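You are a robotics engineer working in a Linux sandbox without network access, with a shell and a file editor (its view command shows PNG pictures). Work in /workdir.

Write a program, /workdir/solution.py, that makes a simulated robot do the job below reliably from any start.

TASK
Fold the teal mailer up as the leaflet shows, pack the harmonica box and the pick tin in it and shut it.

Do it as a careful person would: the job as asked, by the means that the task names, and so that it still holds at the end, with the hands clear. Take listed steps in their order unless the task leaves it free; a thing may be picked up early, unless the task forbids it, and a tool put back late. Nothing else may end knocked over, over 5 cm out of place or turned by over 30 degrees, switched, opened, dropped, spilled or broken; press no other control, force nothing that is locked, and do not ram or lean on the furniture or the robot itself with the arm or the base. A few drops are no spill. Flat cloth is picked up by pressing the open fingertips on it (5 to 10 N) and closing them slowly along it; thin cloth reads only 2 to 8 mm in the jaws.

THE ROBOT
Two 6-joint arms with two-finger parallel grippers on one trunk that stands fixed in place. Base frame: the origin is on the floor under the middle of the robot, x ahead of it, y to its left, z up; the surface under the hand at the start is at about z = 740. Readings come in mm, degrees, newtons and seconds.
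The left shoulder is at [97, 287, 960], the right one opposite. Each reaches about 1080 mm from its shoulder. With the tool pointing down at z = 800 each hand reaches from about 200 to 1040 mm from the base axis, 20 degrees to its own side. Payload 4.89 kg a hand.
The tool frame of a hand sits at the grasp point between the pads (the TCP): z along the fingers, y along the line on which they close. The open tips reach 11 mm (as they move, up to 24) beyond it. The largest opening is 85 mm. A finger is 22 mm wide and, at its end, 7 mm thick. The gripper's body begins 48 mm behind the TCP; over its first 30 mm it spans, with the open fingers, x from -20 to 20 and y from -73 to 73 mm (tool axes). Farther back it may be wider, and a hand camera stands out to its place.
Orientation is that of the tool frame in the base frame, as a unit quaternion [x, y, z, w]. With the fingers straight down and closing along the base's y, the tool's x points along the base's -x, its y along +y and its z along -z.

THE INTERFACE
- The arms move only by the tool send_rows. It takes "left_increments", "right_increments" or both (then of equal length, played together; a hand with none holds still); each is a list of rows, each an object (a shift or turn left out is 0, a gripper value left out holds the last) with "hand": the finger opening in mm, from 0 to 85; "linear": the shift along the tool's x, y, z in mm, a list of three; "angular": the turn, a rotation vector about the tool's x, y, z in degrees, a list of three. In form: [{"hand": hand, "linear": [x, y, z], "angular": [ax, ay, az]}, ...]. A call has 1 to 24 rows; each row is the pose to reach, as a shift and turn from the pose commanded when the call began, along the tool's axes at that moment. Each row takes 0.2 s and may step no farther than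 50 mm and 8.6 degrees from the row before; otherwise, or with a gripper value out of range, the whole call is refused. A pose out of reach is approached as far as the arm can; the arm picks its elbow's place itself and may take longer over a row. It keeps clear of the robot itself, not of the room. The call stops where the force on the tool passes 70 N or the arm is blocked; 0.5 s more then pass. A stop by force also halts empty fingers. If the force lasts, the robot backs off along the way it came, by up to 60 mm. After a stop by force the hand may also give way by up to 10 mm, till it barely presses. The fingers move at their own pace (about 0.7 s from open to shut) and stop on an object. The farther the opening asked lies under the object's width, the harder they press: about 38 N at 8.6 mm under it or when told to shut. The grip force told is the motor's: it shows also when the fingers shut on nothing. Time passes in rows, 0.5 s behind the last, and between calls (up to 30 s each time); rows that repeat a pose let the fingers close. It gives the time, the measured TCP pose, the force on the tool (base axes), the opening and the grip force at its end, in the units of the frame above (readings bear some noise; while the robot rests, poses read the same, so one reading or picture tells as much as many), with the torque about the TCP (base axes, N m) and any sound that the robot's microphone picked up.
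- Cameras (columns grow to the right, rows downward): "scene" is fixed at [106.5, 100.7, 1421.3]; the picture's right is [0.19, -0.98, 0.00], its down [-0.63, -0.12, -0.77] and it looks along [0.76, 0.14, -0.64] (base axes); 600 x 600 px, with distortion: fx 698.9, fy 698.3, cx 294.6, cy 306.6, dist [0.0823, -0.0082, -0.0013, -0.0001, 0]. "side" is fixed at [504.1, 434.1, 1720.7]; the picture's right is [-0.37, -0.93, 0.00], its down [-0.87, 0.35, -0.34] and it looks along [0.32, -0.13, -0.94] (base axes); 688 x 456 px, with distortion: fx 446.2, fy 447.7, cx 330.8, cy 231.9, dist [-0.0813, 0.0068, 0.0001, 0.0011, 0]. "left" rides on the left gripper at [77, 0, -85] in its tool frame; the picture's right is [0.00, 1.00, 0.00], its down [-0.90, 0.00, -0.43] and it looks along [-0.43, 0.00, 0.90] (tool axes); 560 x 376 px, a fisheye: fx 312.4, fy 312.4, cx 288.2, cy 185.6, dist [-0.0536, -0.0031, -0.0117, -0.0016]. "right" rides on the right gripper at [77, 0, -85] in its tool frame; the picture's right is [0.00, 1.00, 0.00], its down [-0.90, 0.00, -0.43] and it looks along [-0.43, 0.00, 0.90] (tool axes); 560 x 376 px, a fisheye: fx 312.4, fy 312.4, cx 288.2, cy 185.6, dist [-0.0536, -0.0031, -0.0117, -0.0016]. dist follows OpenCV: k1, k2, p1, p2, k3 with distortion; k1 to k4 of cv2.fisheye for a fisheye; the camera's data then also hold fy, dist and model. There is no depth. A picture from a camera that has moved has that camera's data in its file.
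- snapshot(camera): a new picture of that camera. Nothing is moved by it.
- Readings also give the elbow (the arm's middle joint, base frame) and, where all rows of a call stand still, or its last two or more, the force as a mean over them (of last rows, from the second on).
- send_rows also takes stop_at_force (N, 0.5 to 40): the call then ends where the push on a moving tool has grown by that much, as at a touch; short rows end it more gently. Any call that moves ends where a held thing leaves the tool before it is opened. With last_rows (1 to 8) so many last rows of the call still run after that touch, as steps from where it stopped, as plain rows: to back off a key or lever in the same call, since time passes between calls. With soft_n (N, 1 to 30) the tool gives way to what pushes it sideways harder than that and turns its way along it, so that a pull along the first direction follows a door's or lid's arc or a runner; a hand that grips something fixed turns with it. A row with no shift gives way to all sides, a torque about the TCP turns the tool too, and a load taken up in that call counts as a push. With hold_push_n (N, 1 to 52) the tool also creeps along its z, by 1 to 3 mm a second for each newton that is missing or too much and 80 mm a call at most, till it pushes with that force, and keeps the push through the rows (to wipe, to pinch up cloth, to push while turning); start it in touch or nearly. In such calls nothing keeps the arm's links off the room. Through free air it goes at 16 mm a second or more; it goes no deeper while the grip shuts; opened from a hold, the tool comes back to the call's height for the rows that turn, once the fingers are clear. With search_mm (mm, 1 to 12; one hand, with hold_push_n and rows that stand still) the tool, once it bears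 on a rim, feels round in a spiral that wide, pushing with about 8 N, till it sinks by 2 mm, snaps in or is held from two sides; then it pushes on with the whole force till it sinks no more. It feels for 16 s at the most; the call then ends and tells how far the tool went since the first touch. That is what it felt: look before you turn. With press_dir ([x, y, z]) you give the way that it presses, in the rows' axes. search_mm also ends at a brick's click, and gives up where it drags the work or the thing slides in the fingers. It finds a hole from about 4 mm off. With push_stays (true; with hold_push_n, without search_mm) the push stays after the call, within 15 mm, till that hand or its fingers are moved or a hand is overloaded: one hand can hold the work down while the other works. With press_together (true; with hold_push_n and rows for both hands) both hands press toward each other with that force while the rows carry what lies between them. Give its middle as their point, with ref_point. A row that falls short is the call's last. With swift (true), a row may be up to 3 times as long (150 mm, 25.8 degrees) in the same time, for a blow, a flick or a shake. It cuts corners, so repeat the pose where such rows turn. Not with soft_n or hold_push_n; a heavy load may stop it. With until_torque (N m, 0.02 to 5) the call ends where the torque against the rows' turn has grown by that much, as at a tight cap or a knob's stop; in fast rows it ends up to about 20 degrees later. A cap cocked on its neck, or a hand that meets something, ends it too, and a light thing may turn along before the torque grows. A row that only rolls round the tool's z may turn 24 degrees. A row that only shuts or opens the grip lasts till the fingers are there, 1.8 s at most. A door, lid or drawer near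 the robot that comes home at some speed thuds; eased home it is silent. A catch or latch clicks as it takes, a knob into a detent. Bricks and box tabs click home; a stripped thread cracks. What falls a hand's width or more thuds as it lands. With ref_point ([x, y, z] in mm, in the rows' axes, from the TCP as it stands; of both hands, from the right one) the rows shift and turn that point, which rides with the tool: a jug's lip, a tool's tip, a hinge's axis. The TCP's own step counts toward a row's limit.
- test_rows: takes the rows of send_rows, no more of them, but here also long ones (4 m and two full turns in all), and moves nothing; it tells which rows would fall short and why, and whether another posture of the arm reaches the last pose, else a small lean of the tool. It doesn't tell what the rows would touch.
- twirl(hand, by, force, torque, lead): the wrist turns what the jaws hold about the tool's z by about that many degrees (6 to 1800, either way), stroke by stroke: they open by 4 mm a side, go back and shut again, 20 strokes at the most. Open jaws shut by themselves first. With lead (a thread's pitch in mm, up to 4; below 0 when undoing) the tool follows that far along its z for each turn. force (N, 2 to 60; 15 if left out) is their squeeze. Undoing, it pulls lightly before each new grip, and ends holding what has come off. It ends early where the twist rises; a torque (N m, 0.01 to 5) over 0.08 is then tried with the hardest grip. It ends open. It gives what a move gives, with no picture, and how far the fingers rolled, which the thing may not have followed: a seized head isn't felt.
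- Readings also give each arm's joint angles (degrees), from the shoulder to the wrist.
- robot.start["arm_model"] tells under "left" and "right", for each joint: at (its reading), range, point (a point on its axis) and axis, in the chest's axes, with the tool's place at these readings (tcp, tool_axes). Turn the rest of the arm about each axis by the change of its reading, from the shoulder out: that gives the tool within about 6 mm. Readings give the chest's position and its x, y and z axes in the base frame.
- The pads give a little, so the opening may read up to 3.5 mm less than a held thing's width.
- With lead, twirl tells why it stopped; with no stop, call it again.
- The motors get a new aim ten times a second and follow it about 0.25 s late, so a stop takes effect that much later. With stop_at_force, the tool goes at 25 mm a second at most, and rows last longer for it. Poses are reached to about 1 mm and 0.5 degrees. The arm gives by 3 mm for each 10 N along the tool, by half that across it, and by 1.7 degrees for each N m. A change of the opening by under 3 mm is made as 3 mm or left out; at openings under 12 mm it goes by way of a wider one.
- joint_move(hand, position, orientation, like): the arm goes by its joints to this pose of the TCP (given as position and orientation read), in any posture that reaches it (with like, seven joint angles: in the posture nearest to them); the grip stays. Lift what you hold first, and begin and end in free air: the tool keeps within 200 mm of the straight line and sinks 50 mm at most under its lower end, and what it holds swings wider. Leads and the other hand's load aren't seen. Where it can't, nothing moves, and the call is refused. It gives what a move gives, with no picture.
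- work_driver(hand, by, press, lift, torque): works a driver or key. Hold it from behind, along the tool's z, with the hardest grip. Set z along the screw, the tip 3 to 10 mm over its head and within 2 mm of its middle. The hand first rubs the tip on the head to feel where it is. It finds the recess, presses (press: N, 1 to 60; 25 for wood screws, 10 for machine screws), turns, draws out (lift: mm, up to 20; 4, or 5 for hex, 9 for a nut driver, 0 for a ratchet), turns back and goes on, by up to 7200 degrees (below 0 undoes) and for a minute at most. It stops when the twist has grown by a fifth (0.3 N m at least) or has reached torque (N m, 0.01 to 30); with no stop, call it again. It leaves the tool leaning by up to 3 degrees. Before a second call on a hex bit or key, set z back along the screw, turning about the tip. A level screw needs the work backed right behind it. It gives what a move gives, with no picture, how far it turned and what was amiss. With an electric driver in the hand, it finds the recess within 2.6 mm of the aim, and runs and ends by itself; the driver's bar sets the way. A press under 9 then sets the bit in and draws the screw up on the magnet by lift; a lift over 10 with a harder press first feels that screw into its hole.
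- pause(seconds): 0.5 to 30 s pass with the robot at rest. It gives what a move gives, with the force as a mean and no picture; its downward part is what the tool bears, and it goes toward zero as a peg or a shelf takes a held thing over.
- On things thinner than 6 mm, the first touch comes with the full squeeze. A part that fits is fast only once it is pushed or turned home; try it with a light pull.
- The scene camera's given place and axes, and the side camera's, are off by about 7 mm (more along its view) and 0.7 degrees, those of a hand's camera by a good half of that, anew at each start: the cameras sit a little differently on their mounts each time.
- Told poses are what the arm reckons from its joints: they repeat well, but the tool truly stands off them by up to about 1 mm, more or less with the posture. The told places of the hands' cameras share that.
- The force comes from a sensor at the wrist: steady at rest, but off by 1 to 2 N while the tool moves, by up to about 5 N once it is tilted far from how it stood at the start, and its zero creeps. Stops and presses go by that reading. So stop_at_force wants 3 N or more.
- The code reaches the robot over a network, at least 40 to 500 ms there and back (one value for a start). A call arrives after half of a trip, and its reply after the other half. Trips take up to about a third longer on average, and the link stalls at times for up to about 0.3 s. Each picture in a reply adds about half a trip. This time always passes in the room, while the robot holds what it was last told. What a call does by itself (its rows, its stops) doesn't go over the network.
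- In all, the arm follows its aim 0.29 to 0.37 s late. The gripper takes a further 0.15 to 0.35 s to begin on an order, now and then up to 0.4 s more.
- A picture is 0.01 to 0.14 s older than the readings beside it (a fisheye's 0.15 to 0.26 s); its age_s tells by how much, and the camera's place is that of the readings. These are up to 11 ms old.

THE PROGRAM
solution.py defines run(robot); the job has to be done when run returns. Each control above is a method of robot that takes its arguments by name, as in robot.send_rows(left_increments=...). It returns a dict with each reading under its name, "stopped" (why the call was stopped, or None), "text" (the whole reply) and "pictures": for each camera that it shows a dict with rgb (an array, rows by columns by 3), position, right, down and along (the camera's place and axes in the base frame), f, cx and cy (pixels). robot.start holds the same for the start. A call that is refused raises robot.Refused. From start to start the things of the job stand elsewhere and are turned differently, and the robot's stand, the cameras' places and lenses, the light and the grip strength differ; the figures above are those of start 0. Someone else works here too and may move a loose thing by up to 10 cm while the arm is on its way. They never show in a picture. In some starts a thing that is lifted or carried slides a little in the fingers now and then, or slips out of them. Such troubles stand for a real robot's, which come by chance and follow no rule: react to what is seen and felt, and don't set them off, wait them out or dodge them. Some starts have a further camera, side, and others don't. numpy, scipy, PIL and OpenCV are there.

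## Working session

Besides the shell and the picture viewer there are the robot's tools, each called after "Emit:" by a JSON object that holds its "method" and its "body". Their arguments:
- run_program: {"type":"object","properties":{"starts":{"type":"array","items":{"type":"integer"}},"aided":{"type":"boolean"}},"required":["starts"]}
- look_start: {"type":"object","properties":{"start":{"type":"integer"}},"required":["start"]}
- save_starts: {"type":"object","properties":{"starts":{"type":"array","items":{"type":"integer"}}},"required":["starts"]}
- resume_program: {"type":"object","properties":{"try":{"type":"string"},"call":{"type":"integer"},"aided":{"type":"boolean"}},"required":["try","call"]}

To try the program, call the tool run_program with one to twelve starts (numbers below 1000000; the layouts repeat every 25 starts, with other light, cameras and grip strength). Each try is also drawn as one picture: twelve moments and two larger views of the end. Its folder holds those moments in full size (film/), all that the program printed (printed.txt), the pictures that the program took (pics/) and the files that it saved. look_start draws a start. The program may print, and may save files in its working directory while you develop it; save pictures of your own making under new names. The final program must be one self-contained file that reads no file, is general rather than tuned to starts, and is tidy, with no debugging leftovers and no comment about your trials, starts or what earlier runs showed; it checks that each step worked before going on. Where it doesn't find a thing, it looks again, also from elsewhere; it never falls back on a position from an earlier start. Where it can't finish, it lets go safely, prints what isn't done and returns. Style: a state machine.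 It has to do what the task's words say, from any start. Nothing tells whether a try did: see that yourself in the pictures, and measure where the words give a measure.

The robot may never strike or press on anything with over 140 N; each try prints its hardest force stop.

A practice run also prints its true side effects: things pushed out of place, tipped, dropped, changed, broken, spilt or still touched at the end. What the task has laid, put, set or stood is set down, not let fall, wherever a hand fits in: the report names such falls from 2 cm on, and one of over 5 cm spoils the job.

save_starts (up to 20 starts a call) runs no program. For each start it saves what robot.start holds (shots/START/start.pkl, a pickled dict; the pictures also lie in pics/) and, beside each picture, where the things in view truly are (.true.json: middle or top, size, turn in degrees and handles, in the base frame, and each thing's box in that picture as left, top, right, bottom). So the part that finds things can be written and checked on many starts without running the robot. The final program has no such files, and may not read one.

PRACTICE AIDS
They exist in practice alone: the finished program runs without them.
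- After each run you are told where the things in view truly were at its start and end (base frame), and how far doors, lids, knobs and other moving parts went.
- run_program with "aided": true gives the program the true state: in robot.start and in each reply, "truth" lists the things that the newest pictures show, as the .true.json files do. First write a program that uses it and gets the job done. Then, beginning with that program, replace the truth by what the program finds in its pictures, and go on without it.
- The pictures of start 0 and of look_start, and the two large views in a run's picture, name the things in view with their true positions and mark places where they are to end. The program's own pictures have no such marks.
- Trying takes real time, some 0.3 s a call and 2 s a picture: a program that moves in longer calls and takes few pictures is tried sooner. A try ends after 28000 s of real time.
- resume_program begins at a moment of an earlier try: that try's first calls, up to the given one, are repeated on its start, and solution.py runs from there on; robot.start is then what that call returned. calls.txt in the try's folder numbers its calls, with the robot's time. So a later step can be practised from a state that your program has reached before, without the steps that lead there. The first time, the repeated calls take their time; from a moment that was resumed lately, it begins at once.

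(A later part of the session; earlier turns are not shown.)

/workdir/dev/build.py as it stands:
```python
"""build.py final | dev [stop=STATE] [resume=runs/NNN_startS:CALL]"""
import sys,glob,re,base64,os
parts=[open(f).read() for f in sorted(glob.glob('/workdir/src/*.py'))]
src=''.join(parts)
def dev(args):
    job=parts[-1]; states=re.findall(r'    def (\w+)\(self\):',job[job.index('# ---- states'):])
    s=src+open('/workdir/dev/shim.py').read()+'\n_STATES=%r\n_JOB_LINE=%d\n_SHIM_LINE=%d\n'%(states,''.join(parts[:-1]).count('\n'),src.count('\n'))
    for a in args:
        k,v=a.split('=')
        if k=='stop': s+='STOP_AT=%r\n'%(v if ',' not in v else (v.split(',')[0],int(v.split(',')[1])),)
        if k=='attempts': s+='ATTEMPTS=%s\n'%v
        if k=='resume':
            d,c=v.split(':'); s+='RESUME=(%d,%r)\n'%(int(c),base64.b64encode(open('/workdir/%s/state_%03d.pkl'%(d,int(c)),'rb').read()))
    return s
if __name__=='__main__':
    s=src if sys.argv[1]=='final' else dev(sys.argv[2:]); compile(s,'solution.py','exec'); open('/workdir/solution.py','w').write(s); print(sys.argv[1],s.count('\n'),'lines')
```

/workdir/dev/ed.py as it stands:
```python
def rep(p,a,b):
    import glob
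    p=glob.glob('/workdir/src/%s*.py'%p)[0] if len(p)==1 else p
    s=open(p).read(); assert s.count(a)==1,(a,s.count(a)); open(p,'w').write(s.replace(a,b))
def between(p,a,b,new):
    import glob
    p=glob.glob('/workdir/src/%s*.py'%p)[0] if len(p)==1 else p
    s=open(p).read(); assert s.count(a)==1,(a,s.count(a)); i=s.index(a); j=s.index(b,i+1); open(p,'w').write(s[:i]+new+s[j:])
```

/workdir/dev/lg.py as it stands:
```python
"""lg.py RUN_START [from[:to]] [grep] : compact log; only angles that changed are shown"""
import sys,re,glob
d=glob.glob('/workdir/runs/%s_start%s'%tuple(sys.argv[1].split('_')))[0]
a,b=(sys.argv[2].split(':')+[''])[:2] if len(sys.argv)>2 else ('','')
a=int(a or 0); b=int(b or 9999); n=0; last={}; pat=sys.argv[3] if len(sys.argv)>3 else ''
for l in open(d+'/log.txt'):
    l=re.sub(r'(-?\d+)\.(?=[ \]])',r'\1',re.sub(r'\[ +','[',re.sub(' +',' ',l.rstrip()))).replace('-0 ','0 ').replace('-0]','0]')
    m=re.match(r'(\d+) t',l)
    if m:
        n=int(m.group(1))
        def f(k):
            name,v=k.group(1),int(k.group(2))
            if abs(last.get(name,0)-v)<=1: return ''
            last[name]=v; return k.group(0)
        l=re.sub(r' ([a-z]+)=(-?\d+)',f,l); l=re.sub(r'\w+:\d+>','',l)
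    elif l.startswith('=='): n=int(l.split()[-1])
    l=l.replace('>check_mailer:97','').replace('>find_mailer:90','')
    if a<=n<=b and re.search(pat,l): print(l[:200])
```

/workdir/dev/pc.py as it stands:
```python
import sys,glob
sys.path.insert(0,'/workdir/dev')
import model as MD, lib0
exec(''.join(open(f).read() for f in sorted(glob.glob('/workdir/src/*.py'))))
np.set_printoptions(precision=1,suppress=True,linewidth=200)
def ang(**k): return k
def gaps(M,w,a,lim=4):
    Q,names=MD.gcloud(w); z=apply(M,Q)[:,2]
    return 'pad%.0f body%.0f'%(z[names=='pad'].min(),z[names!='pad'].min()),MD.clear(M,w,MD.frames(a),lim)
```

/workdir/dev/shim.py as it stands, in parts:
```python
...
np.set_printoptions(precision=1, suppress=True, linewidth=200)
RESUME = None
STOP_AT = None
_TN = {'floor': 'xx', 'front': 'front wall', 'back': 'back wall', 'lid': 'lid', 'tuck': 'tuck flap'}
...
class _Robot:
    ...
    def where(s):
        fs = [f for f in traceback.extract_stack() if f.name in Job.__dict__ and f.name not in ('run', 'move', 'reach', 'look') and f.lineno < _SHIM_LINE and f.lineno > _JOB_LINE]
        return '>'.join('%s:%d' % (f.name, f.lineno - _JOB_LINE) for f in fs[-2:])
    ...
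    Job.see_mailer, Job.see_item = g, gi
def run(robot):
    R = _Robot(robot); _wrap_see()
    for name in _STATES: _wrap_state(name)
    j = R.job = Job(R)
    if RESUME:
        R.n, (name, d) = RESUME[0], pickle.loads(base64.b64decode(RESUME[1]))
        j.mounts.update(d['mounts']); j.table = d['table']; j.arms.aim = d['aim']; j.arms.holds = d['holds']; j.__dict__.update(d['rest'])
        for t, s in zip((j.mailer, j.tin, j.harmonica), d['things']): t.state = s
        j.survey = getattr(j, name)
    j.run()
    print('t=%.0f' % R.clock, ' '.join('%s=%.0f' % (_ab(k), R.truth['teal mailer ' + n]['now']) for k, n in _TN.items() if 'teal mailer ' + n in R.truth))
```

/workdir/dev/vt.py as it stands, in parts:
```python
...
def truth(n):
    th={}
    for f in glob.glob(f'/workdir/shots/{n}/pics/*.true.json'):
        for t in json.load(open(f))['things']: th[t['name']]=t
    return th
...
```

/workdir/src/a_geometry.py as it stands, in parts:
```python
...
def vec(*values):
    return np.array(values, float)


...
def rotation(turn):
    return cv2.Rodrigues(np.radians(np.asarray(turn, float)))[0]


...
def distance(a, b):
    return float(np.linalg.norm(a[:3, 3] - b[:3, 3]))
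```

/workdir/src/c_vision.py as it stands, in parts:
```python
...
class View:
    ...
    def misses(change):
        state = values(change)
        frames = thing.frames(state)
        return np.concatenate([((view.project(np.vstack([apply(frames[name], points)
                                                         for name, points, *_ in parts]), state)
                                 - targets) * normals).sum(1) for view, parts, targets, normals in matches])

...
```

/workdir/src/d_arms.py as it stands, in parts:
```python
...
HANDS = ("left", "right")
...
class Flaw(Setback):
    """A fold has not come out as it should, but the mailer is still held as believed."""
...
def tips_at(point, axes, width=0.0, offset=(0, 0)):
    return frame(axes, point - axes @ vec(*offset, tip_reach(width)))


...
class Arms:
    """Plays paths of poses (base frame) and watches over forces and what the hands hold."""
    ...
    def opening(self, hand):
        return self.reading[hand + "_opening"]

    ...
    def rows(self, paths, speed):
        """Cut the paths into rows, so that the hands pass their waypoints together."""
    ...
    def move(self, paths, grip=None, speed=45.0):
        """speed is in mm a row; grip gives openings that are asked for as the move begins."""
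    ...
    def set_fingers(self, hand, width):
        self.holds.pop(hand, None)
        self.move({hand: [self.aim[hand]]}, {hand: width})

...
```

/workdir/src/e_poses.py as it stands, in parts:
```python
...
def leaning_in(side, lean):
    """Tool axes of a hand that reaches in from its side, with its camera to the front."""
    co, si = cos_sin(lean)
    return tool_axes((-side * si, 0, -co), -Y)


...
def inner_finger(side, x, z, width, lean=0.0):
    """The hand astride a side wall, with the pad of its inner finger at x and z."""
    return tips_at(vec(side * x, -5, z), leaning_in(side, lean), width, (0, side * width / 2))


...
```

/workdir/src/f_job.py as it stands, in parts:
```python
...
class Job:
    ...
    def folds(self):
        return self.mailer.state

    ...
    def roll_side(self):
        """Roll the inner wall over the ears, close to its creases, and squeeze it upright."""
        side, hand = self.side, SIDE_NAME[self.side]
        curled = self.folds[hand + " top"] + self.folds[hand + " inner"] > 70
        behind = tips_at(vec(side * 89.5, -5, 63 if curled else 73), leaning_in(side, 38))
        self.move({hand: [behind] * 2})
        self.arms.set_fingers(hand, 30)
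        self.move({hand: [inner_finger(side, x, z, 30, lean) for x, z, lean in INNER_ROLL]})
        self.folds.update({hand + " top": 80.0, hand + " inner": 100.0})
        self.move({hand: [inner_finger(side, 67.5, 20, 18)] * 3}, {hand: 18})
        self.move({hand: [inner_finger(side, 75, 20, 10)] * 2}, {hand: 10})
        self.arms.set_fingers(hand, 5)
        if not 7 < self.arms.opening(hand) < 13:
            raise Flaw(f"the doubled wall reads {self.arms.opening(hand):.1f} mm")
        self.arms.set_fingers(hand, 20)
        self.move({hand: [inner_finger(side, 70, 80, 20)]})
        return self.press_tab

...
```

```bash
cd /workdir
python3 - <<'E'
exec(open('dev/ed.py').read())
rep('dev/build.py',"""s+='RESUME=(%d,%r)\\n'%""","""s+='RESUME.append((%d,%r))\\n'%""")
rep('dev/build.py',"""        if k=='attempts'""","""        if k=='fine': s+='FINE=%r\\n'%v
        if k=='attempts'""")
rep('dev/shim.py',"RESUME = None\n","RESUME = []\nFINE = ''\n")
rep('dev/shim.py',"""        R.n, (name, d) = RESUME[0], pickle.loads(base64.b64decode(RESUME[1]))
""","""        R.n, (name, d) = min(((n, pickle.loads(base64.b64decode(b))) for n, b in RESUME),
                             key=lambda e: sum(distance(e[1][1]['aim'][h], j.arms.aim[h]) for h in HANDS))
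""")
rep('dev/shim.py',"""if 'teal mailer ' + n in R.truth))""","""if R.truth.get('teal mailer ' + n, {}).get('now') is not None))""")
rep('dev/shim.py',"""def run(robot):
""","""def _wrap_send():
    f = Arms.send
    def g(a, rows, grip, **o):
        if o or not FINE or not any(n in a.robot.where() for n in FINE.split(',')): return f(a, rows, grip, **o)
        for k in range(0, len(rows), 1):
            t = f(a, rows[k:k + 1], grip)
            if t: return t
    Arms.send = g
def run(robot):
    _wrap_send()
""")
rep('dev/shim.py',"print('t=%.0f' % R.clock,","print('t=%.0f' % (R.clock or 0),")
rep('e','''    return tips_at(vec(side * x, -5, z), leaning_in(side, lean), width, (0, side * width / 2))''',
'''    axes = rotation(X * 9) @ leaning_in(side, lean)
    return tips_at(vec(side * x, -2, z), axes, width, (0, side * width / 2))''')
rep('f','''        self.move({hand: [inner_finger(side, 67.5, 20, 18)] * 3}, {hand: 18})
        self.move({hand: [inner_finger(side, 75, 20, 10)] * 2}, {hand: 10})
        self.arms.set_fingers(hand, 5)
        if not 7 < self.arms.opening(hand) < 13:
            raise Flaw(f"the doubled wall reads {self.arms.opening(hand):.1f} mm")
''','''        self.move({hand: [inner_finger(side, 67.5, 24, 18)] * 3}, {hand: 18})
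        self.move({hand: [inner_finger(side, 75, 27, 10)] * 2}, {hand: 10})
        self.arms.set_fingers(hand, 6)
        if not 7 < self.arms.opening(hand) < 13:
            raise Flaw(f"the doubled wall reads {self.arms.opening(hand):.1f} mm")
        self.move({hand: [inner_finger(side, 75, z, 10) for z in (23, 19, 16, 13, 10, 7)]})
''')
rep('f',"behind = tips_at(vec(side * 89.5, -5, 63 if curled else 73), leaning_in(side, 38))","behind = inner_finger(side, 89.5, 63 if curled else 73, 0, 38)")
E
cat > tmp/p2.py <<'E'
exec(open('/workdir/dev/pc.py').read())
print(inner_finger(-1,55.5,20,30,0)[:3,:].round(2))
for lid in (0,8,15,20):
    print(lid,*gaps(inner_finger(-1,55.5,20,30,0),30,{'back':88,'front':90,'lid':lid,'fearL':89,'bearL':89},12))
    print(lid,*gaps(inner_finger(-1,75,7,10,0),10,{'back':88,'front':90,'lid':lid,'fearL':89,'bearL':89},12))
E
python3 tmp/p2.py; sed -n 1,60p dev/model.py | head -80
```

```text
[[  0.   -1.    0.  -70.5]
 [ -1.    0.    0.2  -5.8]
 [ -0.2   0.   -1.   43.6]]
0 pad18 body50 {'fearL': (3.3, 'pad'), 'bearL': (3.3, 'pad')}
0 pad5 body37 {'base': (2.3, 'pad'), 'fearL': (2.8, 'pad'), 'bearL': (2.8, 'pad'), 'outL': (2.3, 'pad')}
8 pad18 body50 {'lid': (7.9, 'blk'), 'tuck': (8.7, 'blk'), 'fearL': (3.3, 'pad'), 'bearL': (3.3, 'pad'), 'wingL': (7.9, 'blk')}
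8 pad5 body37 {'base': (2.3, 'pad'), 'lid': (9.3, 'blk'), 'tuck': (10.9, 'blk'), 'fearL': (2.8, 'pad'), 'bearL': (2.8, 'pad'), 'wingL': (9.3, 'blk'), 'outL': (2.3, 'pad')}
15 pad18 body50 {'lid': (-1.4, 'blk'), 'tuck': (-0.7, 'blk'), 'fearL': (3.3, 'pad'), 'bearL': (3.3, 'pad'), 'wingL': (-1.2, 'blk')}
15 pad5 body37 {'base': (2.3, 'pad'), 'lid': (0.2, 'blk'), 'tuck': (-0.5, 'blk'), 'fearL': (2.8, 'pad'), 'bearL': (2.8, 'pad'), 'wingL': (0.9, 'blk'), 'outL': (2.3, 'pad')}
20 pad18 body50 {'lid': (-1.5, 'blk'), 'tuck': (-1.3, 'blk+pal+wri'), 'fearL': (3.3, 'pad'), 'bearL': (3.3, 'pad'), 'wingL': (-0.6, 'blk')}
20 pad5 body37 {'base': (2.3, 'pad'), 'lid': (-1.1, 'blk'), 'tuck': (-1.4, 'blk+wri'), 'fearL': (2.8, 'pad'), 'bearL': (2.8, 'pad'), 'wingL': (0.0, 'blk'), 'outL': (2.3, 'pad')}
from lib0 import *
from scipy.spatial import ConvexHull, cKDTree
def mir(P): return [(-x,y) for x,y in P]
def flip(P): return [(x,-y) for x,y in P]
def rect(x0,x1,y0,y1): return [(x0,y0),(x1,y0),(x1,y1),(x0,y1)]
EAR=[(80,48),(117,48),(120.6,52),(120.6,88),(96.5,102),(80,103.5)]
WING=[(71.4,108.7),(78,110),(87,113),(97,118),(108.5,129),(122,145.5),(122,168),(71.4,186)]
PAN={'base':(None,None,None,rect(-83.1,83.1,-45.5,45.5)),
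 'front':('base',(0,-45.5),(-1,0,0),rect(-80,80,-105.5,-45.5)),
 'back':('base',(0,45.5),(1,0,0),rect(-80,80,45.5,106.4)),
 'lid':('back',(0,106.4),(1,0,0),rect(-71.4,71.4,106.4,194)),
 'tuck':('lid',(0,194),(1,0,0),[(-66.5,194),(66.5,194),(66.5,233),(61,245),(49,250),(-49,250),(-61,245),(-66.5,233)])}
for k,s in (('R',1),('L',-1)):
    m=(lambda P:P) if s>0 else mir; ax=(0,-s,0)
    PAN['fear'+k]=('front',(80*s,0),ax,m(flip(EAR))); PAN['bear'+k]=('back',(80*s,0),ax,m(EAR))
    PAN['wing'+k]=('lid',(71.4*s,0),ax,m(WING))
    PAN['out'+k]=('base',(83.1*s,0),ax,m(rect(83.1,144.3,-45.5,45.5)))
    PAN['top'+k]=('out'+k,(144.3*s,0),ax,m(rect(144.3,151.1,-42.5,42.5)))
    PAN['in'+k]=('top'+k,(151.1*s,0),ax,m([(151.1,-42.5),(210,-39.7),(210,39.7),(151.1,42.5)]))
def frames(ang,B=np.eye(4)):
    F={}
    for n,(par,c,ax,P) in PAN.items():
        if par is None: F[n]=B; continue
        c=V(*c,1.5); R=rot(ax,ang.get(n,0)); F[n]=F[par]@T(R,c-R@c)
    return F
def prism(P): return np.array([(x,y,z) for x,y in P for z in (0,3)],float)
def boxp(x,y,z): return np.array([(a,b,c) for a in x for b in y for c in z],float)
def link(a,b,r,hx):
    t=np.linspace(0,2*np.pi,8,endpoint=False)
    return np.array([(x,p[0]+r*np.cos(k),p[1]+r*np.sin(k)) for x in (-hx,hx) for p in (a,b) for k in t])
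def cyl(r,z0,z1):
    return np.array([(r*np.cos(k),r*np.sin(k),z) for z in (z0,z1) for k in np.linspace(0,2*np.pi,12,endpoint=False)])
def gripper(w):
    tz=tipz(w); h=w/2; G={}
    P=V(7.5+h,tz-44.5); O=P+V(18,-6.5); S=V(13.2,-77.3); D=V(30.6,-83.3)
    K=O+(D-S)-V(18,-6.5)+V(0,0); a=math.atan2(*(P-S))-math.atan2(37,44)
    E=D+V(31.5*math.cos(a)-4.1*math.sin(a),-31.5*math.sin(a)-4.1*math.cos(a))
    for k,s in (('a',1),('b',-1)):
        m=V(1,s,1)
        G['pad'+k]=np.vstack([boxp((-11,11),(h,h+7),(tz-37.5,tz)),boxp((-8,8),(h,h+11),(tz-37.5,tz-6))])*m
        G['fol'+k]=np.vstack([link(P,O,6,13.5),boxp((-8,8),(h+5,h+12),(tz-33,tz-32))])*m
        G['cpl'+k]=link(O,E,6,11)*m; G['drv'+k]=link(D,E,9,11)*m; G['spr'+k]=link(S,P,6,19.5)*m
    G['palm']=np.vstack([boxp((-20,20),(-22,22),(-80,-50)),cyl(39,-142,-78)])
    G['wrist']=cyl(41,-290,-142)
    G['cam']=boxp((62,98),(-15,15),(-114,-78)); G['brk']=boxp((30,70),(-8,8),(-122,-98)); G['blk']=boxp((-50,-30),(-19,19),(-118,-82))
    return G
_c={}
def cloud(P,step=4.):
    H=ConvexHull(P); out=[P[H.vertices]]
    for t in P[H.simplices]:
        n=int(max(np.linalg.norm(t[i]-t[i-1]) for i in range(3))/step)+1
        i,j=np.meshgrid(np.arange(n+1),np.arange(n+1)); k=i+j<=n
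        out.append(t[0]+np.outer(i[k]/n,t[1]-t[0])+np.outer(j[k]/n,t[2]-t[0]))
    Q=np.vstack(out); return Q[np.unique(np.round(Q/(step*.6)),axis=0,return_index=True)[1]]
def gcloud(w):
    w=round(w/2)*2
    if w not in _c:
        G=gripper(w); parts={n:cloud(P,2 if n[:3]=='pad' else 4 if n[:3] in('fol','spr','cpl') else 8) for n,P in G.items()}
        _c[w]=(np.vstack(list(parts.values())),np.array(sum([[n[:3]]*len(p) for n,p in parts.items()],[])))
    return _c[w]
```

```bash
cd /workdir; python3 - <<'E'
exec(open('dev/ed.py').read())
rep('e','''rotation(X * 9) @ leaning_in(side, lean)
    return tips_at(vec(side * x, -2, z)''','''rotation(X * 14) @ leaning_in(side, lean)
    return tips_at(vec(side * x, -2, z + 2)''')
E
python3 tmp/p2.py | cut -c1-110; cat dev/mk.py | head -90; python3 dev/mk.py 2 v only=roll_side | tail -30
```

```text
[[  0.   -1.    0.  -70.5]
 [ -1.    0.    0.2  -7.8]
 [ -0.2   0.   -1.   45.2]]
0 pad19 body51 {'front': (11.7, 'spr'), 'fearL': (3.3, 'pad'), 'bearL': (3.3, 'pad')}
0 pad6 body38 {'base': (3.3, 'pad'), 'front': (8.6, 'spr'), 'fearL': (2.8, 'pad'), 'bearL': (2.8, 'pad'), 'out
8 pad19 body51 {'front': (11.7, 'spr'), 'fearL': (3.3, 'pad'), 'bearL': (3.3, 'pad')}
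8 pad6 body38 {'base': (3.3, 'pad'), 'front': (8.6, 'spr'), 'fearL': (2.8, 'pad'), 'bearL': (2.8, 'pad'), 'out
15 pad19 body51 {'front': (11.7, 'spr'), 'lid': (7.8, 'blk'), 'tuck': (8.0, 'blk'), 'fearL': (3.3, 'pad'), 'be
15 pad6 body38 {'base': (3.3, 'pad'), 'front': (8.6, 'spr'), 'lid': (10.7, 'blk'), 'tuck': (11.1, 'blk'), 'fea
20 pad19 body51 {'front': (11.7, 'spr'), 'lid': (0.5, 'blk'), 'tuck': (-1.4, 'blk'), 'fearL': (3.3, 'pad'), 'b
20 pad6 body38 {'base': (3.3, 'pad'), 'front': (8.6, 'spr'), 'lid': (3.5, 'blk'), 'tuck': (2.4, 'blk'), 'fearL
"""mk.py START [v] : kinematic mock of the whole job with stubbed vision"""
import sys,os,glob,json,pickle,traceback
sys.path.insert(0,'/workdir/dev')
import model as MD, lib0, mock
import numpy as np
parts=[open(f).read() for f in sorted(glob.glob('/workdir/src/*.py'))]
JL=''.join(parts[:-1]).count('\n')
def simulate(n,hook=None):
    g={}; exec(compile(''.join(parts),'SRC','exec'),g)
    th={}
    for f in glob.glob(f'/workdir/shots/{n}/pics/*.true.json'):
        for t in json.load(open(f))['things']: th[t['name']]=t
    edge=213 if n%25 in (0,1,6,7,8,11,15,21) else 113 if n%25==17 else 164
    m=mock.Mock(n); Job=g['Job']; tags=[]
    send=m.send_rows
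    def send_rows(**kw):
        fs=[f for f in traceback.extract_stack() if f.filename=='SRC' and f.lineno>JL and f.name not in('run','move','reach')]
        i0=len(m.log); r=send(**kw); r['stopped']=None
        for h in lib0.HANDS:
            if h+'_increments' in kw:
                prev=np.zeros(3); pr=np.eye(3)
                for row in kw[h+'_increments']:
                    R=g['rotation'](row['angular']); assert np.linalg.norm(row['linear']-prev)<=50 and np.linalg.norm(lib0.rotvec(pr.T@R))<=8.6
                    prev=np.array(row['linear']); pr=R
        names=[f.name for f in fs]
        for h in lib0.HANDS:
            if r[h+'_opening']<7: r[h+'_opening']=9.3 if 'roll_side' in names and h==g['SIDE_NAME'][job.side] else 6.6 if 'fold_wings' in names else 3.
        r['heard']='click'
        tags.append(('>'.join('%s:%d'%(f.name,f.lineno-JL) for f in fs[-2:]),i0,len(m.log),dict(job.folds),r['clock']))
        return r
    m.send_rows=send_rows
    def grasp(s,hand,width,least,most):
        s.set_fingers(hand,width)
        if width>0: m.w[hand]=width+4.5
    g['Arms'].grasp=grasp
    Job.look=lambda s,*c:[None]*len(c or 'abc')
    Job.see_mailer=lambda s,*a,**k:True
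    def see_item(s,item,*a,**k):
        if not hasattr(item,'seen'):
            t=th[item.name]; item.state.update(x=t['centre'][0],y=t['centre'][1],yaw=t['yaw']); item.seen=1
        return True
    Job.see_item=see_item
    drag=Job.drag
    def dr(s,presses,motions,*a,**k):
        drag(s,presses,motions,*a,**k)
        if 'harm' in traceback.extract_stack()[-2].name: s.harmonica.put(motions[-1]@s.harmonica.pose())
    Job.drag=dr
    def search(thing,*a,**k):
        t=th['teal mailer']; thing.state.update(x=t['centre'][0],y=t['centre'][1],yaw=t['yaw'])
    g['search']=search; g['refine']=lambda *a,**k:(999,dict(x=0,y=0)); g['agreement']=lambda *a,**k:1.
    g['find_table_edge']=lambda v:(g['planar'](0,0,-135,740)@g['shift'](0,edge,0),1.)
    job=Job(m)
    if hook: hook(g,job,m)
    job.run()
    return g,m,tags,edge,th
def leaf(h,M,w,edge):
    Q=lib0.app(M,MD.gcloud(w)[0][::5]); a=MD.armpts(h,M); P=np.vstack([np.c_[Q,np.zeros(len(Q))],a])
    u=(P[:,0]+P[:,1])/2**.5; v=(P[:,0]-P[:,1])/2**.5-edge; z=P[:,2]-740
    d=np.sqrt(np.maximum(330+.25*z-v,0)**2+np.maximum(np.maximum(570-u,u-1040),0)**2+np.maximum(z-330,0)**2)-P[:,3]
    return d.min()
def report(n,verbose,hook=None,only=None):
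    g,m,tags,edge,th=simulate(n,hook); H=lib0.HANDS
    print('start',n,'edge',edge,'clock %.0f calls %d'%(m.st['clock'],m.calls))
    for tag,i0,i1,folds,clock in tags:
        if only and not any(o in tag for o in only): continue
        L=m.log[i0:i1]; S=L[::3]+L[-1:]
        hg=min(MD.handgap(P['left'],w['left'],P['right'],w['right']) if g['distance'](P['left'],P['right'])<520 else (200,'far') for P,w in S)
        K={h:[lib0.ik(h,P[h]) for P,w in m.log[max(0,i0-1):i1]] for h in H}
        q={h:np.array([k[0] for k in K[h]]) for h in H}; sl={h:min(k[1] for k in K[h]) for h in H}
        mv={h:np.abs(np.diff(q[h],axis=0)).max() if len(q[h])>1 else 0 for h in H}
        tg={h:np.array([MD.tablegap(h,P[h],w[h],edge) for P,w in S]).min(0) if mv[h]>0 else np.ones(3)*99 for h in H}
        lf={h:min(leaf(h,P[h],w[h],edge) for P,w in S) if mv[h]>0 else 999 for h in H}
        mg={h:np.minimum(q[h]-lib0.LIM[:,0],lib0.LIM[:,1]-q[h]).min(0) for h in H}
        bad=[]
        if hg[0]<15: bad.append('HANDS %.0f%s'%hg)
        for h in H:
            if sl[h]<8: bad.append('%s REACH %.0f'%(h,sl[h]))
            if mg[h].min()<4: bad.append('%s LIMIT j%d %.0f'%(h,mg[h].argmin(),mg[h].min()))
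            if mv[h]>22: bad.append('%s JUMP %.0f'%(h,mv[h]))
            if min(tg[h][1:])<5 or tg[h][0]<-7: bad.append('%s TABLE %s'%(h,tg[h].round()))
            if lf[h]<15: bad.append('%s LEAF %.0f'%(h,lf[h]))
            if np.abs(q[h][:,4]).min()<12 or np.abs(q[h][:,4]).max()>168: bad.append('%s SING'%h)
        if verbose or bad: print('%-42s t%3.0f n%2d h%4.0f'%(tag,clock,i1-i0,hg[0]),*([q[h][-1].round().astype(int) for h in H] if verbose else []),' '.join(bad))
if __name__=='__main__':
    only=[a[5:] for a in sys.argv if a.startswith('only=')]
    for n in sys.argv[1].split(','): report(int(n),'v' in sys.argv,only=only[0].split(',') if only else None)
The mailer is packed and shut.
start 2 edge 164 clock 311 calls 118
roll_side:389                              t 96 n 3 h  95 [ -9  23 128 149  60  87] [ 23  41 100 165  57  18] 
roll_side:390                              t 97 n 1 h  95 [ -9  23 128 149  60  87] [ 23  41 100 165  57  18] 
roll_side:391                              t100 n 9 h  33 [ -9  23 128 149  60  87] [ 38  47  82 142  97  30] 
roll_side:393                              t101 n 3 h  40 [ -9  23 128 149  60  87] [ 37  46  83 142  97  29] 
roll_side:394                              t102 n 2 h  44 [ -9  23 128 149  60  87] [ 37  46  83 142  97  29] 
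roll_side:395                              t104 n 1 h  44 [ -9  23 128 149  60  87] [ 37  46  83 142  97  29] 
roll_side:398                              t106 n 6 h  42 [ -9  23 128 149  60  87] [ 37  48  84 144  97  29] 
roll_side:399                              t107 n 1 h  42 [ -9  23 128 149  60  87] [ 37  48  84 144  97  29] 
roll_side:400                              t108 n 2 h  19 [ -9  23 128 149  60  87] [ 37  42  82 136  97  29] 
roll_side:389                              t166 n 3 h 116 [-11  24 130 165  51  -4] [ 25  39  98 147  64 -70] 
roll_side:390                              t167 n 1 h 107 [-11  24 130 165  51  -4] [ 25  39  98 147  64 -70] 
roll_side:391                              t170 n 9 h  45 [ 12  29 120 162  94  18] [ 25  39  98 147  64 -70] 
roll_side:393                              t171 n 3 h  52 [ 11  28 120 162  94  18] [ 25  39  98 147  64 -70] 
roll_side:394                              t173 n 2 h  56 [ 11  28 120 161  94  17] [ 25  39  98 147  64 -70] 
roll_side:395                              t174 n 1 h  57 [ 11  28 120 161  94  17] [ 25  39  98 147  64 -70] 
roll_side:398                              t176 n 6 h  49 [ 11  30 121 164  94  17] [ 25  39  98 147  64 -70] 
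roll_side:399                              t177 n 1 h  48 [ 11  30 121 164  94  17] [ 25  39  98 147  64 -70] 
roll_side:400                              t178 n 2 h  51 [ 11  21 119 153  94  17] [ 25  39  98 147  64 -70] 
```

```bash
cd /workdir; python3 dev/build.py dev attempts=1 stop=raise_back fine=roll_side,press_tab resume=runs/025_start17:70
```

```text
dev 1396 lines
```

Emit:
{"method": "resume_program", "body": {"try": "025_start17", "call": 70, "aided": true}}

```text
start 17: the program ran to its end; ended at 200 s after 65 calls; force stops 0; side effects: none; picture: runs/026_start17/film.png
truly, at the start (base frame, mm): teal mailer middle [777.0, 398.0, 741.0], turned -167.0 degrees; harmonica box middle [1035.0, 610.0, 750.0], turned 70.0 degrees; teal mailer inside top [778.0, 394.0, 743.0], turned -167.0 degrees; pick tin middle [552.0, 113.0, 748.0], turned -86.0 degrees; yellow patch plug middle [654.0, 3.0, 747.0], turned -43.0 degrees; yellow patch lead middle [581.0, -98.0, 743.0]; teal mailer right inner wall middle [601.0, 357.0, 741.0], turned to -0.0 degrees (shut 90.0, open 0.0); yellow patch plug middle [682.0, -25.0, 747.0], turned -43.0 degrees; teal mailer right front ear middle [663.0, 448.0, 741.0], turned to -0.0 degrees (shut 90.0, open 0.0); blue patch plug middle [710.0, -53.0, 747.0], turned -43.0 degrees; teal mailer right wall top middle [633.0, 365.0, 741.0], turned to -0.0 degrees (shut 90.0, open 0.0); blue patch lead middle [637.0, -155.0, 743.0]; blue patch plug middle [739.0, -82.0, 747.0], turned -43.0 degrees; teal mailer right outer wall middle [666.0, 372.0, 741.0], turned to -0.0 degrees (shut 90.0, open 0.0); purple patch plug middle [767.0, -110.0, 747.0], turned -43.0 degrees; purple patch lead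 middle [694.0, -212.0, 743.0]
truly, at the end (base frame, mm): teal mailer middle [565.0, 252.0, 769.0], turned -85.0 degrees; harmonica box middle [1035.0, 610.0, 750.0], turned 70.0 degrees; teal mailer inside top [569.0, 253.0, 768.0], turned -85.0 degrees; pick tin middle [440.0, -43.0, 748.0], turned 70.0 degrees; teal mailer left front ear middle [519.0, 348.0, 825.0], turned to 0.1 degrees (shut 90.0, open 0.0); teal mailer front wall middle [528.0, 249.0, 826.0], turned to 52.3 degrees (shut 90.0, open 0.0); teal mailer left outer wall middle [555.0, 366.0, 769.0], turned to 0.7 degrees (shut 90.0, open 0.0); teal mailer right front ear middle [554.0, 171.0, 825.0], turned to 88.1 degrees (shut 90.0, open 0.0); teal mailer left wall top middle [552.0, 400.0, 770.0], turned to 0.2 degrees (shut 90.0, open 0.0); teal mailer right wall top middle [605.0, 133.0, 809.0], turned to 41.0 degrees (shut 90.0, open 0.0); teal mailer right inner wall middle [612.0, 161.0, 821.0], turned to 65.9 degrees (shut 90.0, open 0.0); teal mailer left inner wall middle [549.0, 433.0, 770.0], turned to 0.1 degrees (shut 90.0, open 0.0); teal mailer right outer wall middle [588.0, 151.0, 787.0], turned to 49.7 degrees (shut 90.0, open 0.0); teal mailer left back ear middle [621.0, 358.0, 742.0], turned to 0.1 degrees (shut 90.0, open 0.0); teal mailer back wall middle [632.0, 259.0, 742.0], turned to 36.6 degrees (shut 90.0, open 0.0); yellow patch plug middle [654.0, 3.0, 747.0], turned -43.0 degrees
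truly, parts that move: teal mailer right inner wall turns from 90 (shut) to 0 (open) degrees: -0 at the start, -0 to 111.3 on the way, 65.9 at the end; teal mailer right front ear turns from 90 (shut) to 0 (open) degrees: -0 at the start, -0 to 97.7 on the way, 88.1 at the end; teal mailer right wall top turns from 90 (shut) to 0 (open) degrees: -0 at the start, -0 to 74.3 on the way, 41 at the end; teal mailer right outer wall turns from 90 (shut) to 0 (open) degrees: -0 at the start, -0 to 90.5 on the way, 49.7 at the end; teal mailer back wall turns from 90 (shut) to 0 (open) degrees: -0 at the start, -0 to 57.1 on the way, 36.6 at the end; teal mailer right back ear turns from 90 (shut) to 0 (open) degrees: 0 at the start, 0 to 90 on the way, 62.4 at the end; teal mailer left back ear turns from 90 (shut) to 0 (open) degrees: 0 at the start, 0 to 0.1 on the way, 0.1 at the end; teal mailer lid turns from 90 (shut) to 0 (open) degrees: -0 at the start, -0.2 to 0.8 on the way, -0.2 at the end
press tab: the tab has not caught
Not done: folding the mailer, packing the pick tin, packing the harmonica box, shutting the lid
t=200 f=52 b=37 lfe=0 lbe=0 lo=1 lt=0 li=0 rfe=88 rbe=62 rw=0 ro=50 rt=41 ri=66
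```

```bash
cd /workdir; python3 dev/lg.py 026_17 70:106 | cut -c1-170
```

```text
== roll_side side 1 call 70
71 t132 roll_side:389 box[-1 2 1] y0 t0 L[-1 0 4] R[-1 -3 -1] w3.2/0.0 f=91 b=36 rfe=89 rbe=86 ro=87 rt=5 ri=4
72 t133 roll_side:389 box[-1 2 1] y0 t0 L[-1 0 5] R[-1 -3 -1] w3.2/0.0
73 t134 roll_side:389 box[-1 2 1] y0 t0 L[-1 0 4] R[-1 -3 -1] w3.2/0.0
74 t135 roll_side:390 box[-1 2 1] y0 t0 L[-1 0 5] R[-1 -3 -1] w3.2/30.1 rbe=90 ro=90 rt=10 ri=8
75 t136 roll_side:391 box[-2 2 1] y0 t0 L[-3 0 5] R[1 -4 0] w3.2/30.1 rt=21 ri=11
76 t137 roll_side:391 box[-2 2 1] y0 t0 L[-2 0 4] R[1 -3 1] w3.2/30.1 rt=36
77 t138 roll_side:391 box[-2 2 1] y0 t0 L[-2 1 4] R[1 -2 2] w3.2/30.1 rt=58
78 t139 roll_side:391 box[-2 2 1] y0 t0 L[-2 1 4] R[0 -1 5] w3.2/30.4 rt=66 ri=19
79 t140 roll_side:391 box[-2 2 1] y0 t0 L[-2 0 5] R[0 1 7] w3.2/30.7 ri=36
80 t141 roll_side:391 box[-2 2 1] y0 t0 L[-2 -1 4] R[-1 -1 2] w3.2/30.4 rbe=86 ro=86 rt=70 ri=64
81 t142 roll_side:391 box[-2 2 1] y0 t0 L[-1 -1 5] R[-2 -1 2] w3.2/30.1 ri=73
82 t143 roll_side:391 box[-1 2 1] y0 t0 L[-1 -1 5] R[-2 -1 1] w3.2/30.1 ro=88 rt=72 ri=78
83 t144 roll_side:391 box[-1 2 1] y0 t0 L[-1 -1 5] R[-2 -1 1] w3.2/30.1 rbe=88 rt=74 ri=82
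84 t146 roll_side:393 box[-1 2 1] y0 t0 L[0 -1 5] R[-2 -1 -1] w3.2/18.4 ri=96
85 t147 roll_side:393 box[-1 2 1] y0 t0 L[0 -1 5] R[-2 -1 -1] w3.2/18.4
86 t148 roll_side:393 box[-1 2 1] y0 t0 L[0 -1 5] R[-2 -1 -1] w3.2/18.4
87 t150 roll_side:394 box[0 1 1] y0 t0 L[2 0 5] R[-3 -1 -2] w3.2/10.9 ro=90 rt=69 ri=110
88 t150 roll_side:394 box[0 1 2] y0 t0 L[2 0 4] R[-3 -1 -2] w3.2/10.9
89 t152 roll_side:395 box[0 1 2] y0 t0 L[2 0 5] R[-2 -1 0] w3.2/9.1
90 t153 roll_side:398 box[0 1 1] y0 t0 L[1 0 4] R[0 -2 5] w3.2/9.1
91 t154 roll_side:398 box[0 1 1] y0 t0 L[1 1 4] R[1 -4 13] w3.2/9.1 rbe=90
92 t155 roll_side:398 box[0 1 1] y0 t0 L[1 1 4] R[0 -4 15] w3.2/9.1
93 t156 roll_side:398 box[0 1 1] y0 t0 L[1 1 4] R[0 -2 16] w3.2/9.1
94 t157 roll_side:398 box[0 1 1] y0 t0 L[1 1 4] R[-1 -2 16] w3.2/9.1
95 t158 roll_side:398 box[0 1 1] y0 t0 L[1 1 4] R[0 -2 16] w3.2/9.1
96 t160 roll_side:399 box[0 1 1] y0 t0 L[1 0 5] R[-2 0 0] w3.2/19.5 rt=67 ri=106
97 t160 roll_side:400 box[0 1 2] y0 t0 L[1 0 4] R[-3 -1 -1] w3.2/20.0 rbe=88 rt=57
98 t162 roll_side:400 box[-1 2 2] y0 t0 L[1 0 6] R[-1 -1 -1] w3.2/19.5 rbe=63 ro=52 rt=41 ri=66
== press_tab side 1 call 98
99 t163 press_tab:406 box[-1 2 2] y0 t0 L[0 0 6] R[-1 0 0] w3.2/0.0
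100 t164 press_tab:406 box[-1 2 2] y0 t0 L[-3 -1 8] R[-1 -1 0] w3.2/0.0
101 t165 press_tab:406 box[-1 2 2] y0 t0 L[-2 0 4] R[-1 -1 0] w3.2/0.0
102 t166 press_tab:406 box[-1 2 2] y0 t0 L[0 0 5] R[-1 -1 0] w3.2/0.0
103 t167 press_tab:406 box[-1 2 2] y0 t0 L[1 0 6] R[-1 -1 -1] w3.2/0.0
104 t168 press_tab:408 box[-1 2 2] y0 t0 L[1 0 6] R[-1 -2 0] w3.2/0.0 ro=50 rt=44 ri=73
105 t169 press_tab:408 box[-1 2 1] y0 t0 L[0 1 4] R[1 -3 12] w3.2/0.0 ri=76
106 t170 press_tab:408 box[-1 2 1] y0 t0 L[0 1 4] R[1 -3 12] w3.2/0.0
```

```bash
cd /workdir; python3 - <<'E'
exec(open('dev/ed.py').read())
between('e',"INNER_ROLL = (","SIDE_SWEEP",'''INNER_ROLL = ((73.5, 71, 30), (70, 65, 24), (69.5, 58, 20), *[(69.5, 52, 18)] * 4, (65, 48, 11), (59, 42, 4),
              (56, 30, 0), (55.5, 19, 0))
''')
between('f','''        curled = self.folds[hand + " top"]''','''        self.arms.set_fingers(hand, 30)
        self.move({hand: [inner_finger(side, x''','''        self.move({hand: [inner_finger(side, 90, 63, 0, 38)] * 2})
''')
between('f','''        self.move({hand: [inner_finger(side, 67.5, 24''','''        return self.press_tab

    def press_tab''','''        self.move({hand: [inner_finger(side, 67.5, 23, 18)] * 3}, {hand: 18})
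        self.move({hand: [inner_finger(side, 75, 27, 10)] * 2}, {hand: 10})
        self.arms.set_fingers(hand, 6)
        if not 7 < self.arms.opening(hand) < 13:
            raise Flaw(f"the doubled wall reads {self.arms.opening(hand):.1f} mm")
        self.move({hand: [inner_finger(side, 75, 20, 10)]})
        self.move({hand: [inner_finger(side, 70, z, 20) for z in (18, 16, 14, 12, 12, 12)]}, {hand: 20})
        self.move({hand: [inner_finger(side, 70, 80, 20)]})
''')
E
sed -n '/def roll_side/,/def press_tab/p' src/f_job.py; python3 dev/build.py dev attempts=1 stop=raise_back fine=roll_side resume=runs/025_start17:70
```

```text
    def roll_side(self):
        """Roll the inner wall over the ears, close to its creases, and squeeze it upright."""
        side, hand = self.side, SIDE_NAME[self.side]
        self.move({hand: [inner_finger(side, 90, 63, 0, 38)] * 2})
        self.arms.set_fingers(hand, 30)
        self.move({hand: [inner_finger(side, x, z, 30, lean) for x, z, lean in INNER_ROLL]})
        self.folds.update({hand + " top": 80.0, hand + " inner": 100.0})
        self.move({hand: [inner_finger(side, 67.5, 23, 18)] * 3}, {hand: 18})
        self.move({hand: [inner_finger(side, 75, 27, 10)] * 2}, {hand: 10})
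        self.arms.set_fingers(hand, 6)
        if not 7 < self.arms.opening(hand) < 13:
            raise Flaw(f"the doubled wall reads {self.arms.opening(hand):.1f} mm")
        self.move({hand: [inner_finger(side, 75, 20, 10)]})
        self.move({hand: [inner_finger(side, 70, z, 20) for z in (18, 16, 14, 12, 12, 12)]}, {hand: 20})
        self.move({hand: [inner_finger(side, 70, 80, 20)]})
        return self.press_tab

    def press_tab(self):
dev 1394 lines
```

Emit:
{"method": "resume_program", "body": {"try": "025_start17", "call": 70, "aided": true}}

```text
start 17: the program ran to its end; ended at 173 s after 26 calls; force stops 0; side effects: none; picture: runs/027_start17/film.png
truly, at the start (base frame, mm): teal mailer middle [777.0, 398.0, 741.0], turned -167.0 degrees; harmonica box middle [1035.0, 610.0, 750.0], turned 70.0 degrees; teal mailer inside top [778.0, 394.0, 743.0], turned -167.0 degrees; pick tin middle [552.0, 113.0, 748.0], turned -86.0 degrees; yellow patch plug middle [654.0, 3.0, 747.0], turned -43.0 degrees; yellow patch lead middle [581.0, -98.0, 743.0]; teal mailer right inner wall middle [601.0, 357.0, 741.0], turned to -0.0 degrees (shut 90.0, open 0.0); yellow patch plug middle [682.0, -25.0, 747.0], turned -43.0 degrees; teal mailer right front ear middle [663.0, 448.0, 741.0], turned to -0.0 degrees (shut 90.0, open 0.0); blue patch plug middle [710.0, -53.0, 747.0], turned -43.0 degrees; teal mailer right wall top middle [633.0, 365.0, 741.0], turned to -0.0 degrees (shut 90.0, open 0.0); blue patch lead middle [637.0, -155.0, 743.0]; blue patch plug middle [739.0, -82.0, 747.0], turned -43.0 degrees; teal mailer right outer wall middle [666.0, 372.0, 741.0], turned to -0.0 degrees (shut 90.0, open 0.0); purple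 patch plug middle [767.0, -110.0, 747.0], turned -43.0 degrees; purple patch lead middle [694.0, -212.0, 743.0]
truly, at the end (base frame, mm): teal mailer middle [578.0, 245.0, 742.0], turned -93.0 degrees; harmonica box middle [1035.0, 610.0, 750.0], turned 70.0 degrees; teal mailer inside top [581.0, 245.0, 743.0], turned -93.0 degrees; pick tin middle [440.0, -43.0, 748.0], turned 70.0 degrees; teal mailer right inner wall middle [572.0, 139.0, 822.0], turned to 18.6 degrees (shut 90.0, open 0.0); teal mailer right wall top middle [571.0, 124.0, 793.0], turned to 48.2 degrees (shut 90.0, open 0.0); teal mailer right front ear middle [526.0, 167.0, 776.0], turned to 88.1 degrees (shut 90.0, open 0.0); teal mailer right outer wall middle [572.0, 143.0, 766.0], turned to 51.5 degrees (shut 90.0, open 0.0); teal mailer left front ear middle [520.0, 348.0, 765.0], turned to 0.1 degrees (shut 90.0, open 0.0); teal mailer right back ear middle [631.0, 153.0, 773.0], turned to 62.6 degrees (shut 90.0, open 0.0); teal mailer front wall middle [514.0, 248.0, 766.0], turned to 53.0 degrees (shut 90.0, open 0.0); teal mailer right lid wing middle [702.0, 144.0, 803.0], turned to 0.1 degrees (shut 90.0, open 0.0); teal mailer left outer wall middle [583.0, 359.0, 742.0], turned to 0.0 degrees (shut 90.0, open 0.0); teal mailer lid middle [707.0, 238.0, 804.0], turned to -0.3 degrees (shut 90.0, open 0.0); teal mailer back wall middle [648.0, 241.0, 760.0], turned to 36.6 degrees (shut 90.0, open 0.0); teal mailer left wall top middle [585.0, 393.0, 742.0], turned to 0.1 degrees (shut 90.0, open 0.0)
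truly, parts that move: teal mailer right inner wall turns from 90 (shut) to 0 (open) degrees: -0 at the start, -0 to 41.5 on the way, 18.6 at the end; teal mailer right front ear turns from 90 (shut) to 0 (open) degrees: -0 at the start, -0 to 93.9 on the way, 88.1 at the end; teal mailer right wall top turns from 90 (shut) to 0 (open) degrees: -0 at the start, -0 to 84.8 on the way, 48.2 at the end; teal mailer right outer wall turns from 90 (shut) to 0 (open) degrees: -0 at the start, -0 to 90.6 on the way, 51.5 at the end; teal mailer front wall turns from 90 (shut) to 0 (open) degrees: 91.2 at the start, 53 to 91.7 on the way, 53 at the end; teal mailer left front ear turns from 90 (shut) to 0 (open) degrees: 0.1 at the start, 0.1 to 0.1 on the way, 0.1 at the end; teal mailer left outer wall turns from 90 (shut) to 0 (open) degrees: 0.7 at the start, 0 to 0.7 on the way, 0 at the end; teal mailer right back ear turns from 90 (shut) to 0 (open) degrees: 86.5 at the start, 62.6 to 90.2 on the way, 62.6 at the end
roll side: the doubled wall reads 35.2 mm
Not done: folding the mailer, packing the pick tin, packing the harmonica box, shutting the lid
t=173 f=53 b=37 l=-0 lfe=0 lbe=0 lo=0 lt=0 li=0 rfe=88 rbe=63 rw=0 ro=52 rt=48 ri=19
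```

```bash
cd /workdir; python3 dev/lg.py 027_17 70:106 | cut -c1-170
```

```text
== roll_side side 1 call 70
71 t132 roll_side:387 box[-1 2 1] y0 t0 L[-1 0 5] R[-1 -3 0] w3.2/0.0 f=91 b=37 rfe=89 rbe=87 ro=87 rt=4 ri=4
72 t133 roll_side:387 box[-1 2 1] y0 t0 L[-1 0 4] R[-2 -3 -1] w3.2/0.0
73 t134 roll_side:387 box[-1 2 1] y0 t0 L[-1 0 4] R[-1 -3 -1] w3.2/0.0
74 t135 roll_side:388 box[-2 2 1] y0 t0 L[-3 0 5] R[0 -3 -2] w3.2/30.4 rbe=90 ro=90 rt=9
75 t136 roll_side:389 box[-2 2 1] y1 t0 L[-3 1 4] R[2 -4 0] w2.9/30.7 rfe=93 rt=16 ri=9
76 t137 roll_side:389 box[-2 2 1] y1 t0 L[-3 0 4] R[1 -1 4] w2.9/31.7 rt=27
77 t138 roll_side:389 box[-2 2 1] y1 t0 L[-3 0 4] R[1 -2 7] w2.9/32.3 rt=37 ri=5
78 t140 roll_side:389 box[-2 2 1] y1 t0 L[-3 1 4] R[-1 0 10] w2.9/33.6 rfe=91
79 t141 roll_side:389 box[-2 2 1] y1 t0 L[-3 1 4] R[-1 0 10] w2.9/33.6
80 t142 roll_side:389 box[-2 2 1] y1 t0 L[-3 0 4] R[-1 0 10] w2.9/33.6
81 t143 roll_side:389 box[-2 2 1] y1 t0 L[-3 1 4] R[-1 0 10] w2.9/33.6
82 t144 roll_side:389 box[-2 2 1] y0 t0 L[-2 0 5] R[-1 1 8] w2.9/34.4 rt=53
83 t145 roll_side:389 box[-2 2 1] y0 t0 L[-3 0 4] R[3 2 6] w2.9/34.4 rt=65 ri=12
84 t146 roll_side:389 box[-2 2 1] y0 t0 L[-3 0 5] R[4 4 9] w3.2/36.5 rt=67 ri=30
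85 t147 roll_side:389 box[-2 2 1] y0 t0 L[-3 0 4] R[6 1 14] w3.2/38.1 ri=42
86 t149 roll_side:391 box[-1 1 1] y0 t0 L[-3 -2 5] R[1 1 5] w3.2/35.2 rfe=89 rbe=87 ro=88 rt=79 ri=32
87 t150 roll_side:391 box[-1 1 1] y0 t0 L[-3 -2 5] R[1 1 5] w3.2/35.2
88 t151 roll_side:391 box[-1 1 1] y0 t0 L[-4 -2 5] R[1 1 5] w3.2/35.2
89 t153 roll_side:392 box[-1 2 2] y0 t0 L[-1 0 0] R[-1 -1 1] w3.2/35.2 stopped in row 1 (right hand): the held thing left the tool;
90 t154 roll_side:392 box[-1 2 2] y0 t0 L[-1 0 0] R[0 -1 1] w3.2/35.2 ro=86
91 t155 roll_side:392 box[-1 2 2] y0 t0 L[-2 0 -1] R[-1 0 1] w3.2/35.2 rt=81
92 t161 roll_side:393 box[-1 2 2] y0 t0 L[-1 0 0] R[-1 -1 1] w3.2/35.2
!! SETBACK the doubled wall reads 35.2 mm
93 t162 let_go:188 box[-2 8 1] y-4 t0 L[-1 0 -1] R[-1 0 1] w22.7/35.2 f=79 rbe=85
94 t168 let_go:188 box[-3 14 1] y-7 t0 L[-1 -1 -1] R[0 -2 4] w22.7/60.5 f=65 ri=24
95 t170 let_go:195 box[-3 16 1] y-8 t0 L[-1 1 0] R[0 -1 3] w22.7/60.5 f=53 rt=85
96 t173 let_go:195 box[-8 15 2] y-10 t0 L[-1 0 0] R[-1 -1 0] w22.7/54.7 rbe=63 ro=52 rt=48 ri=19
```

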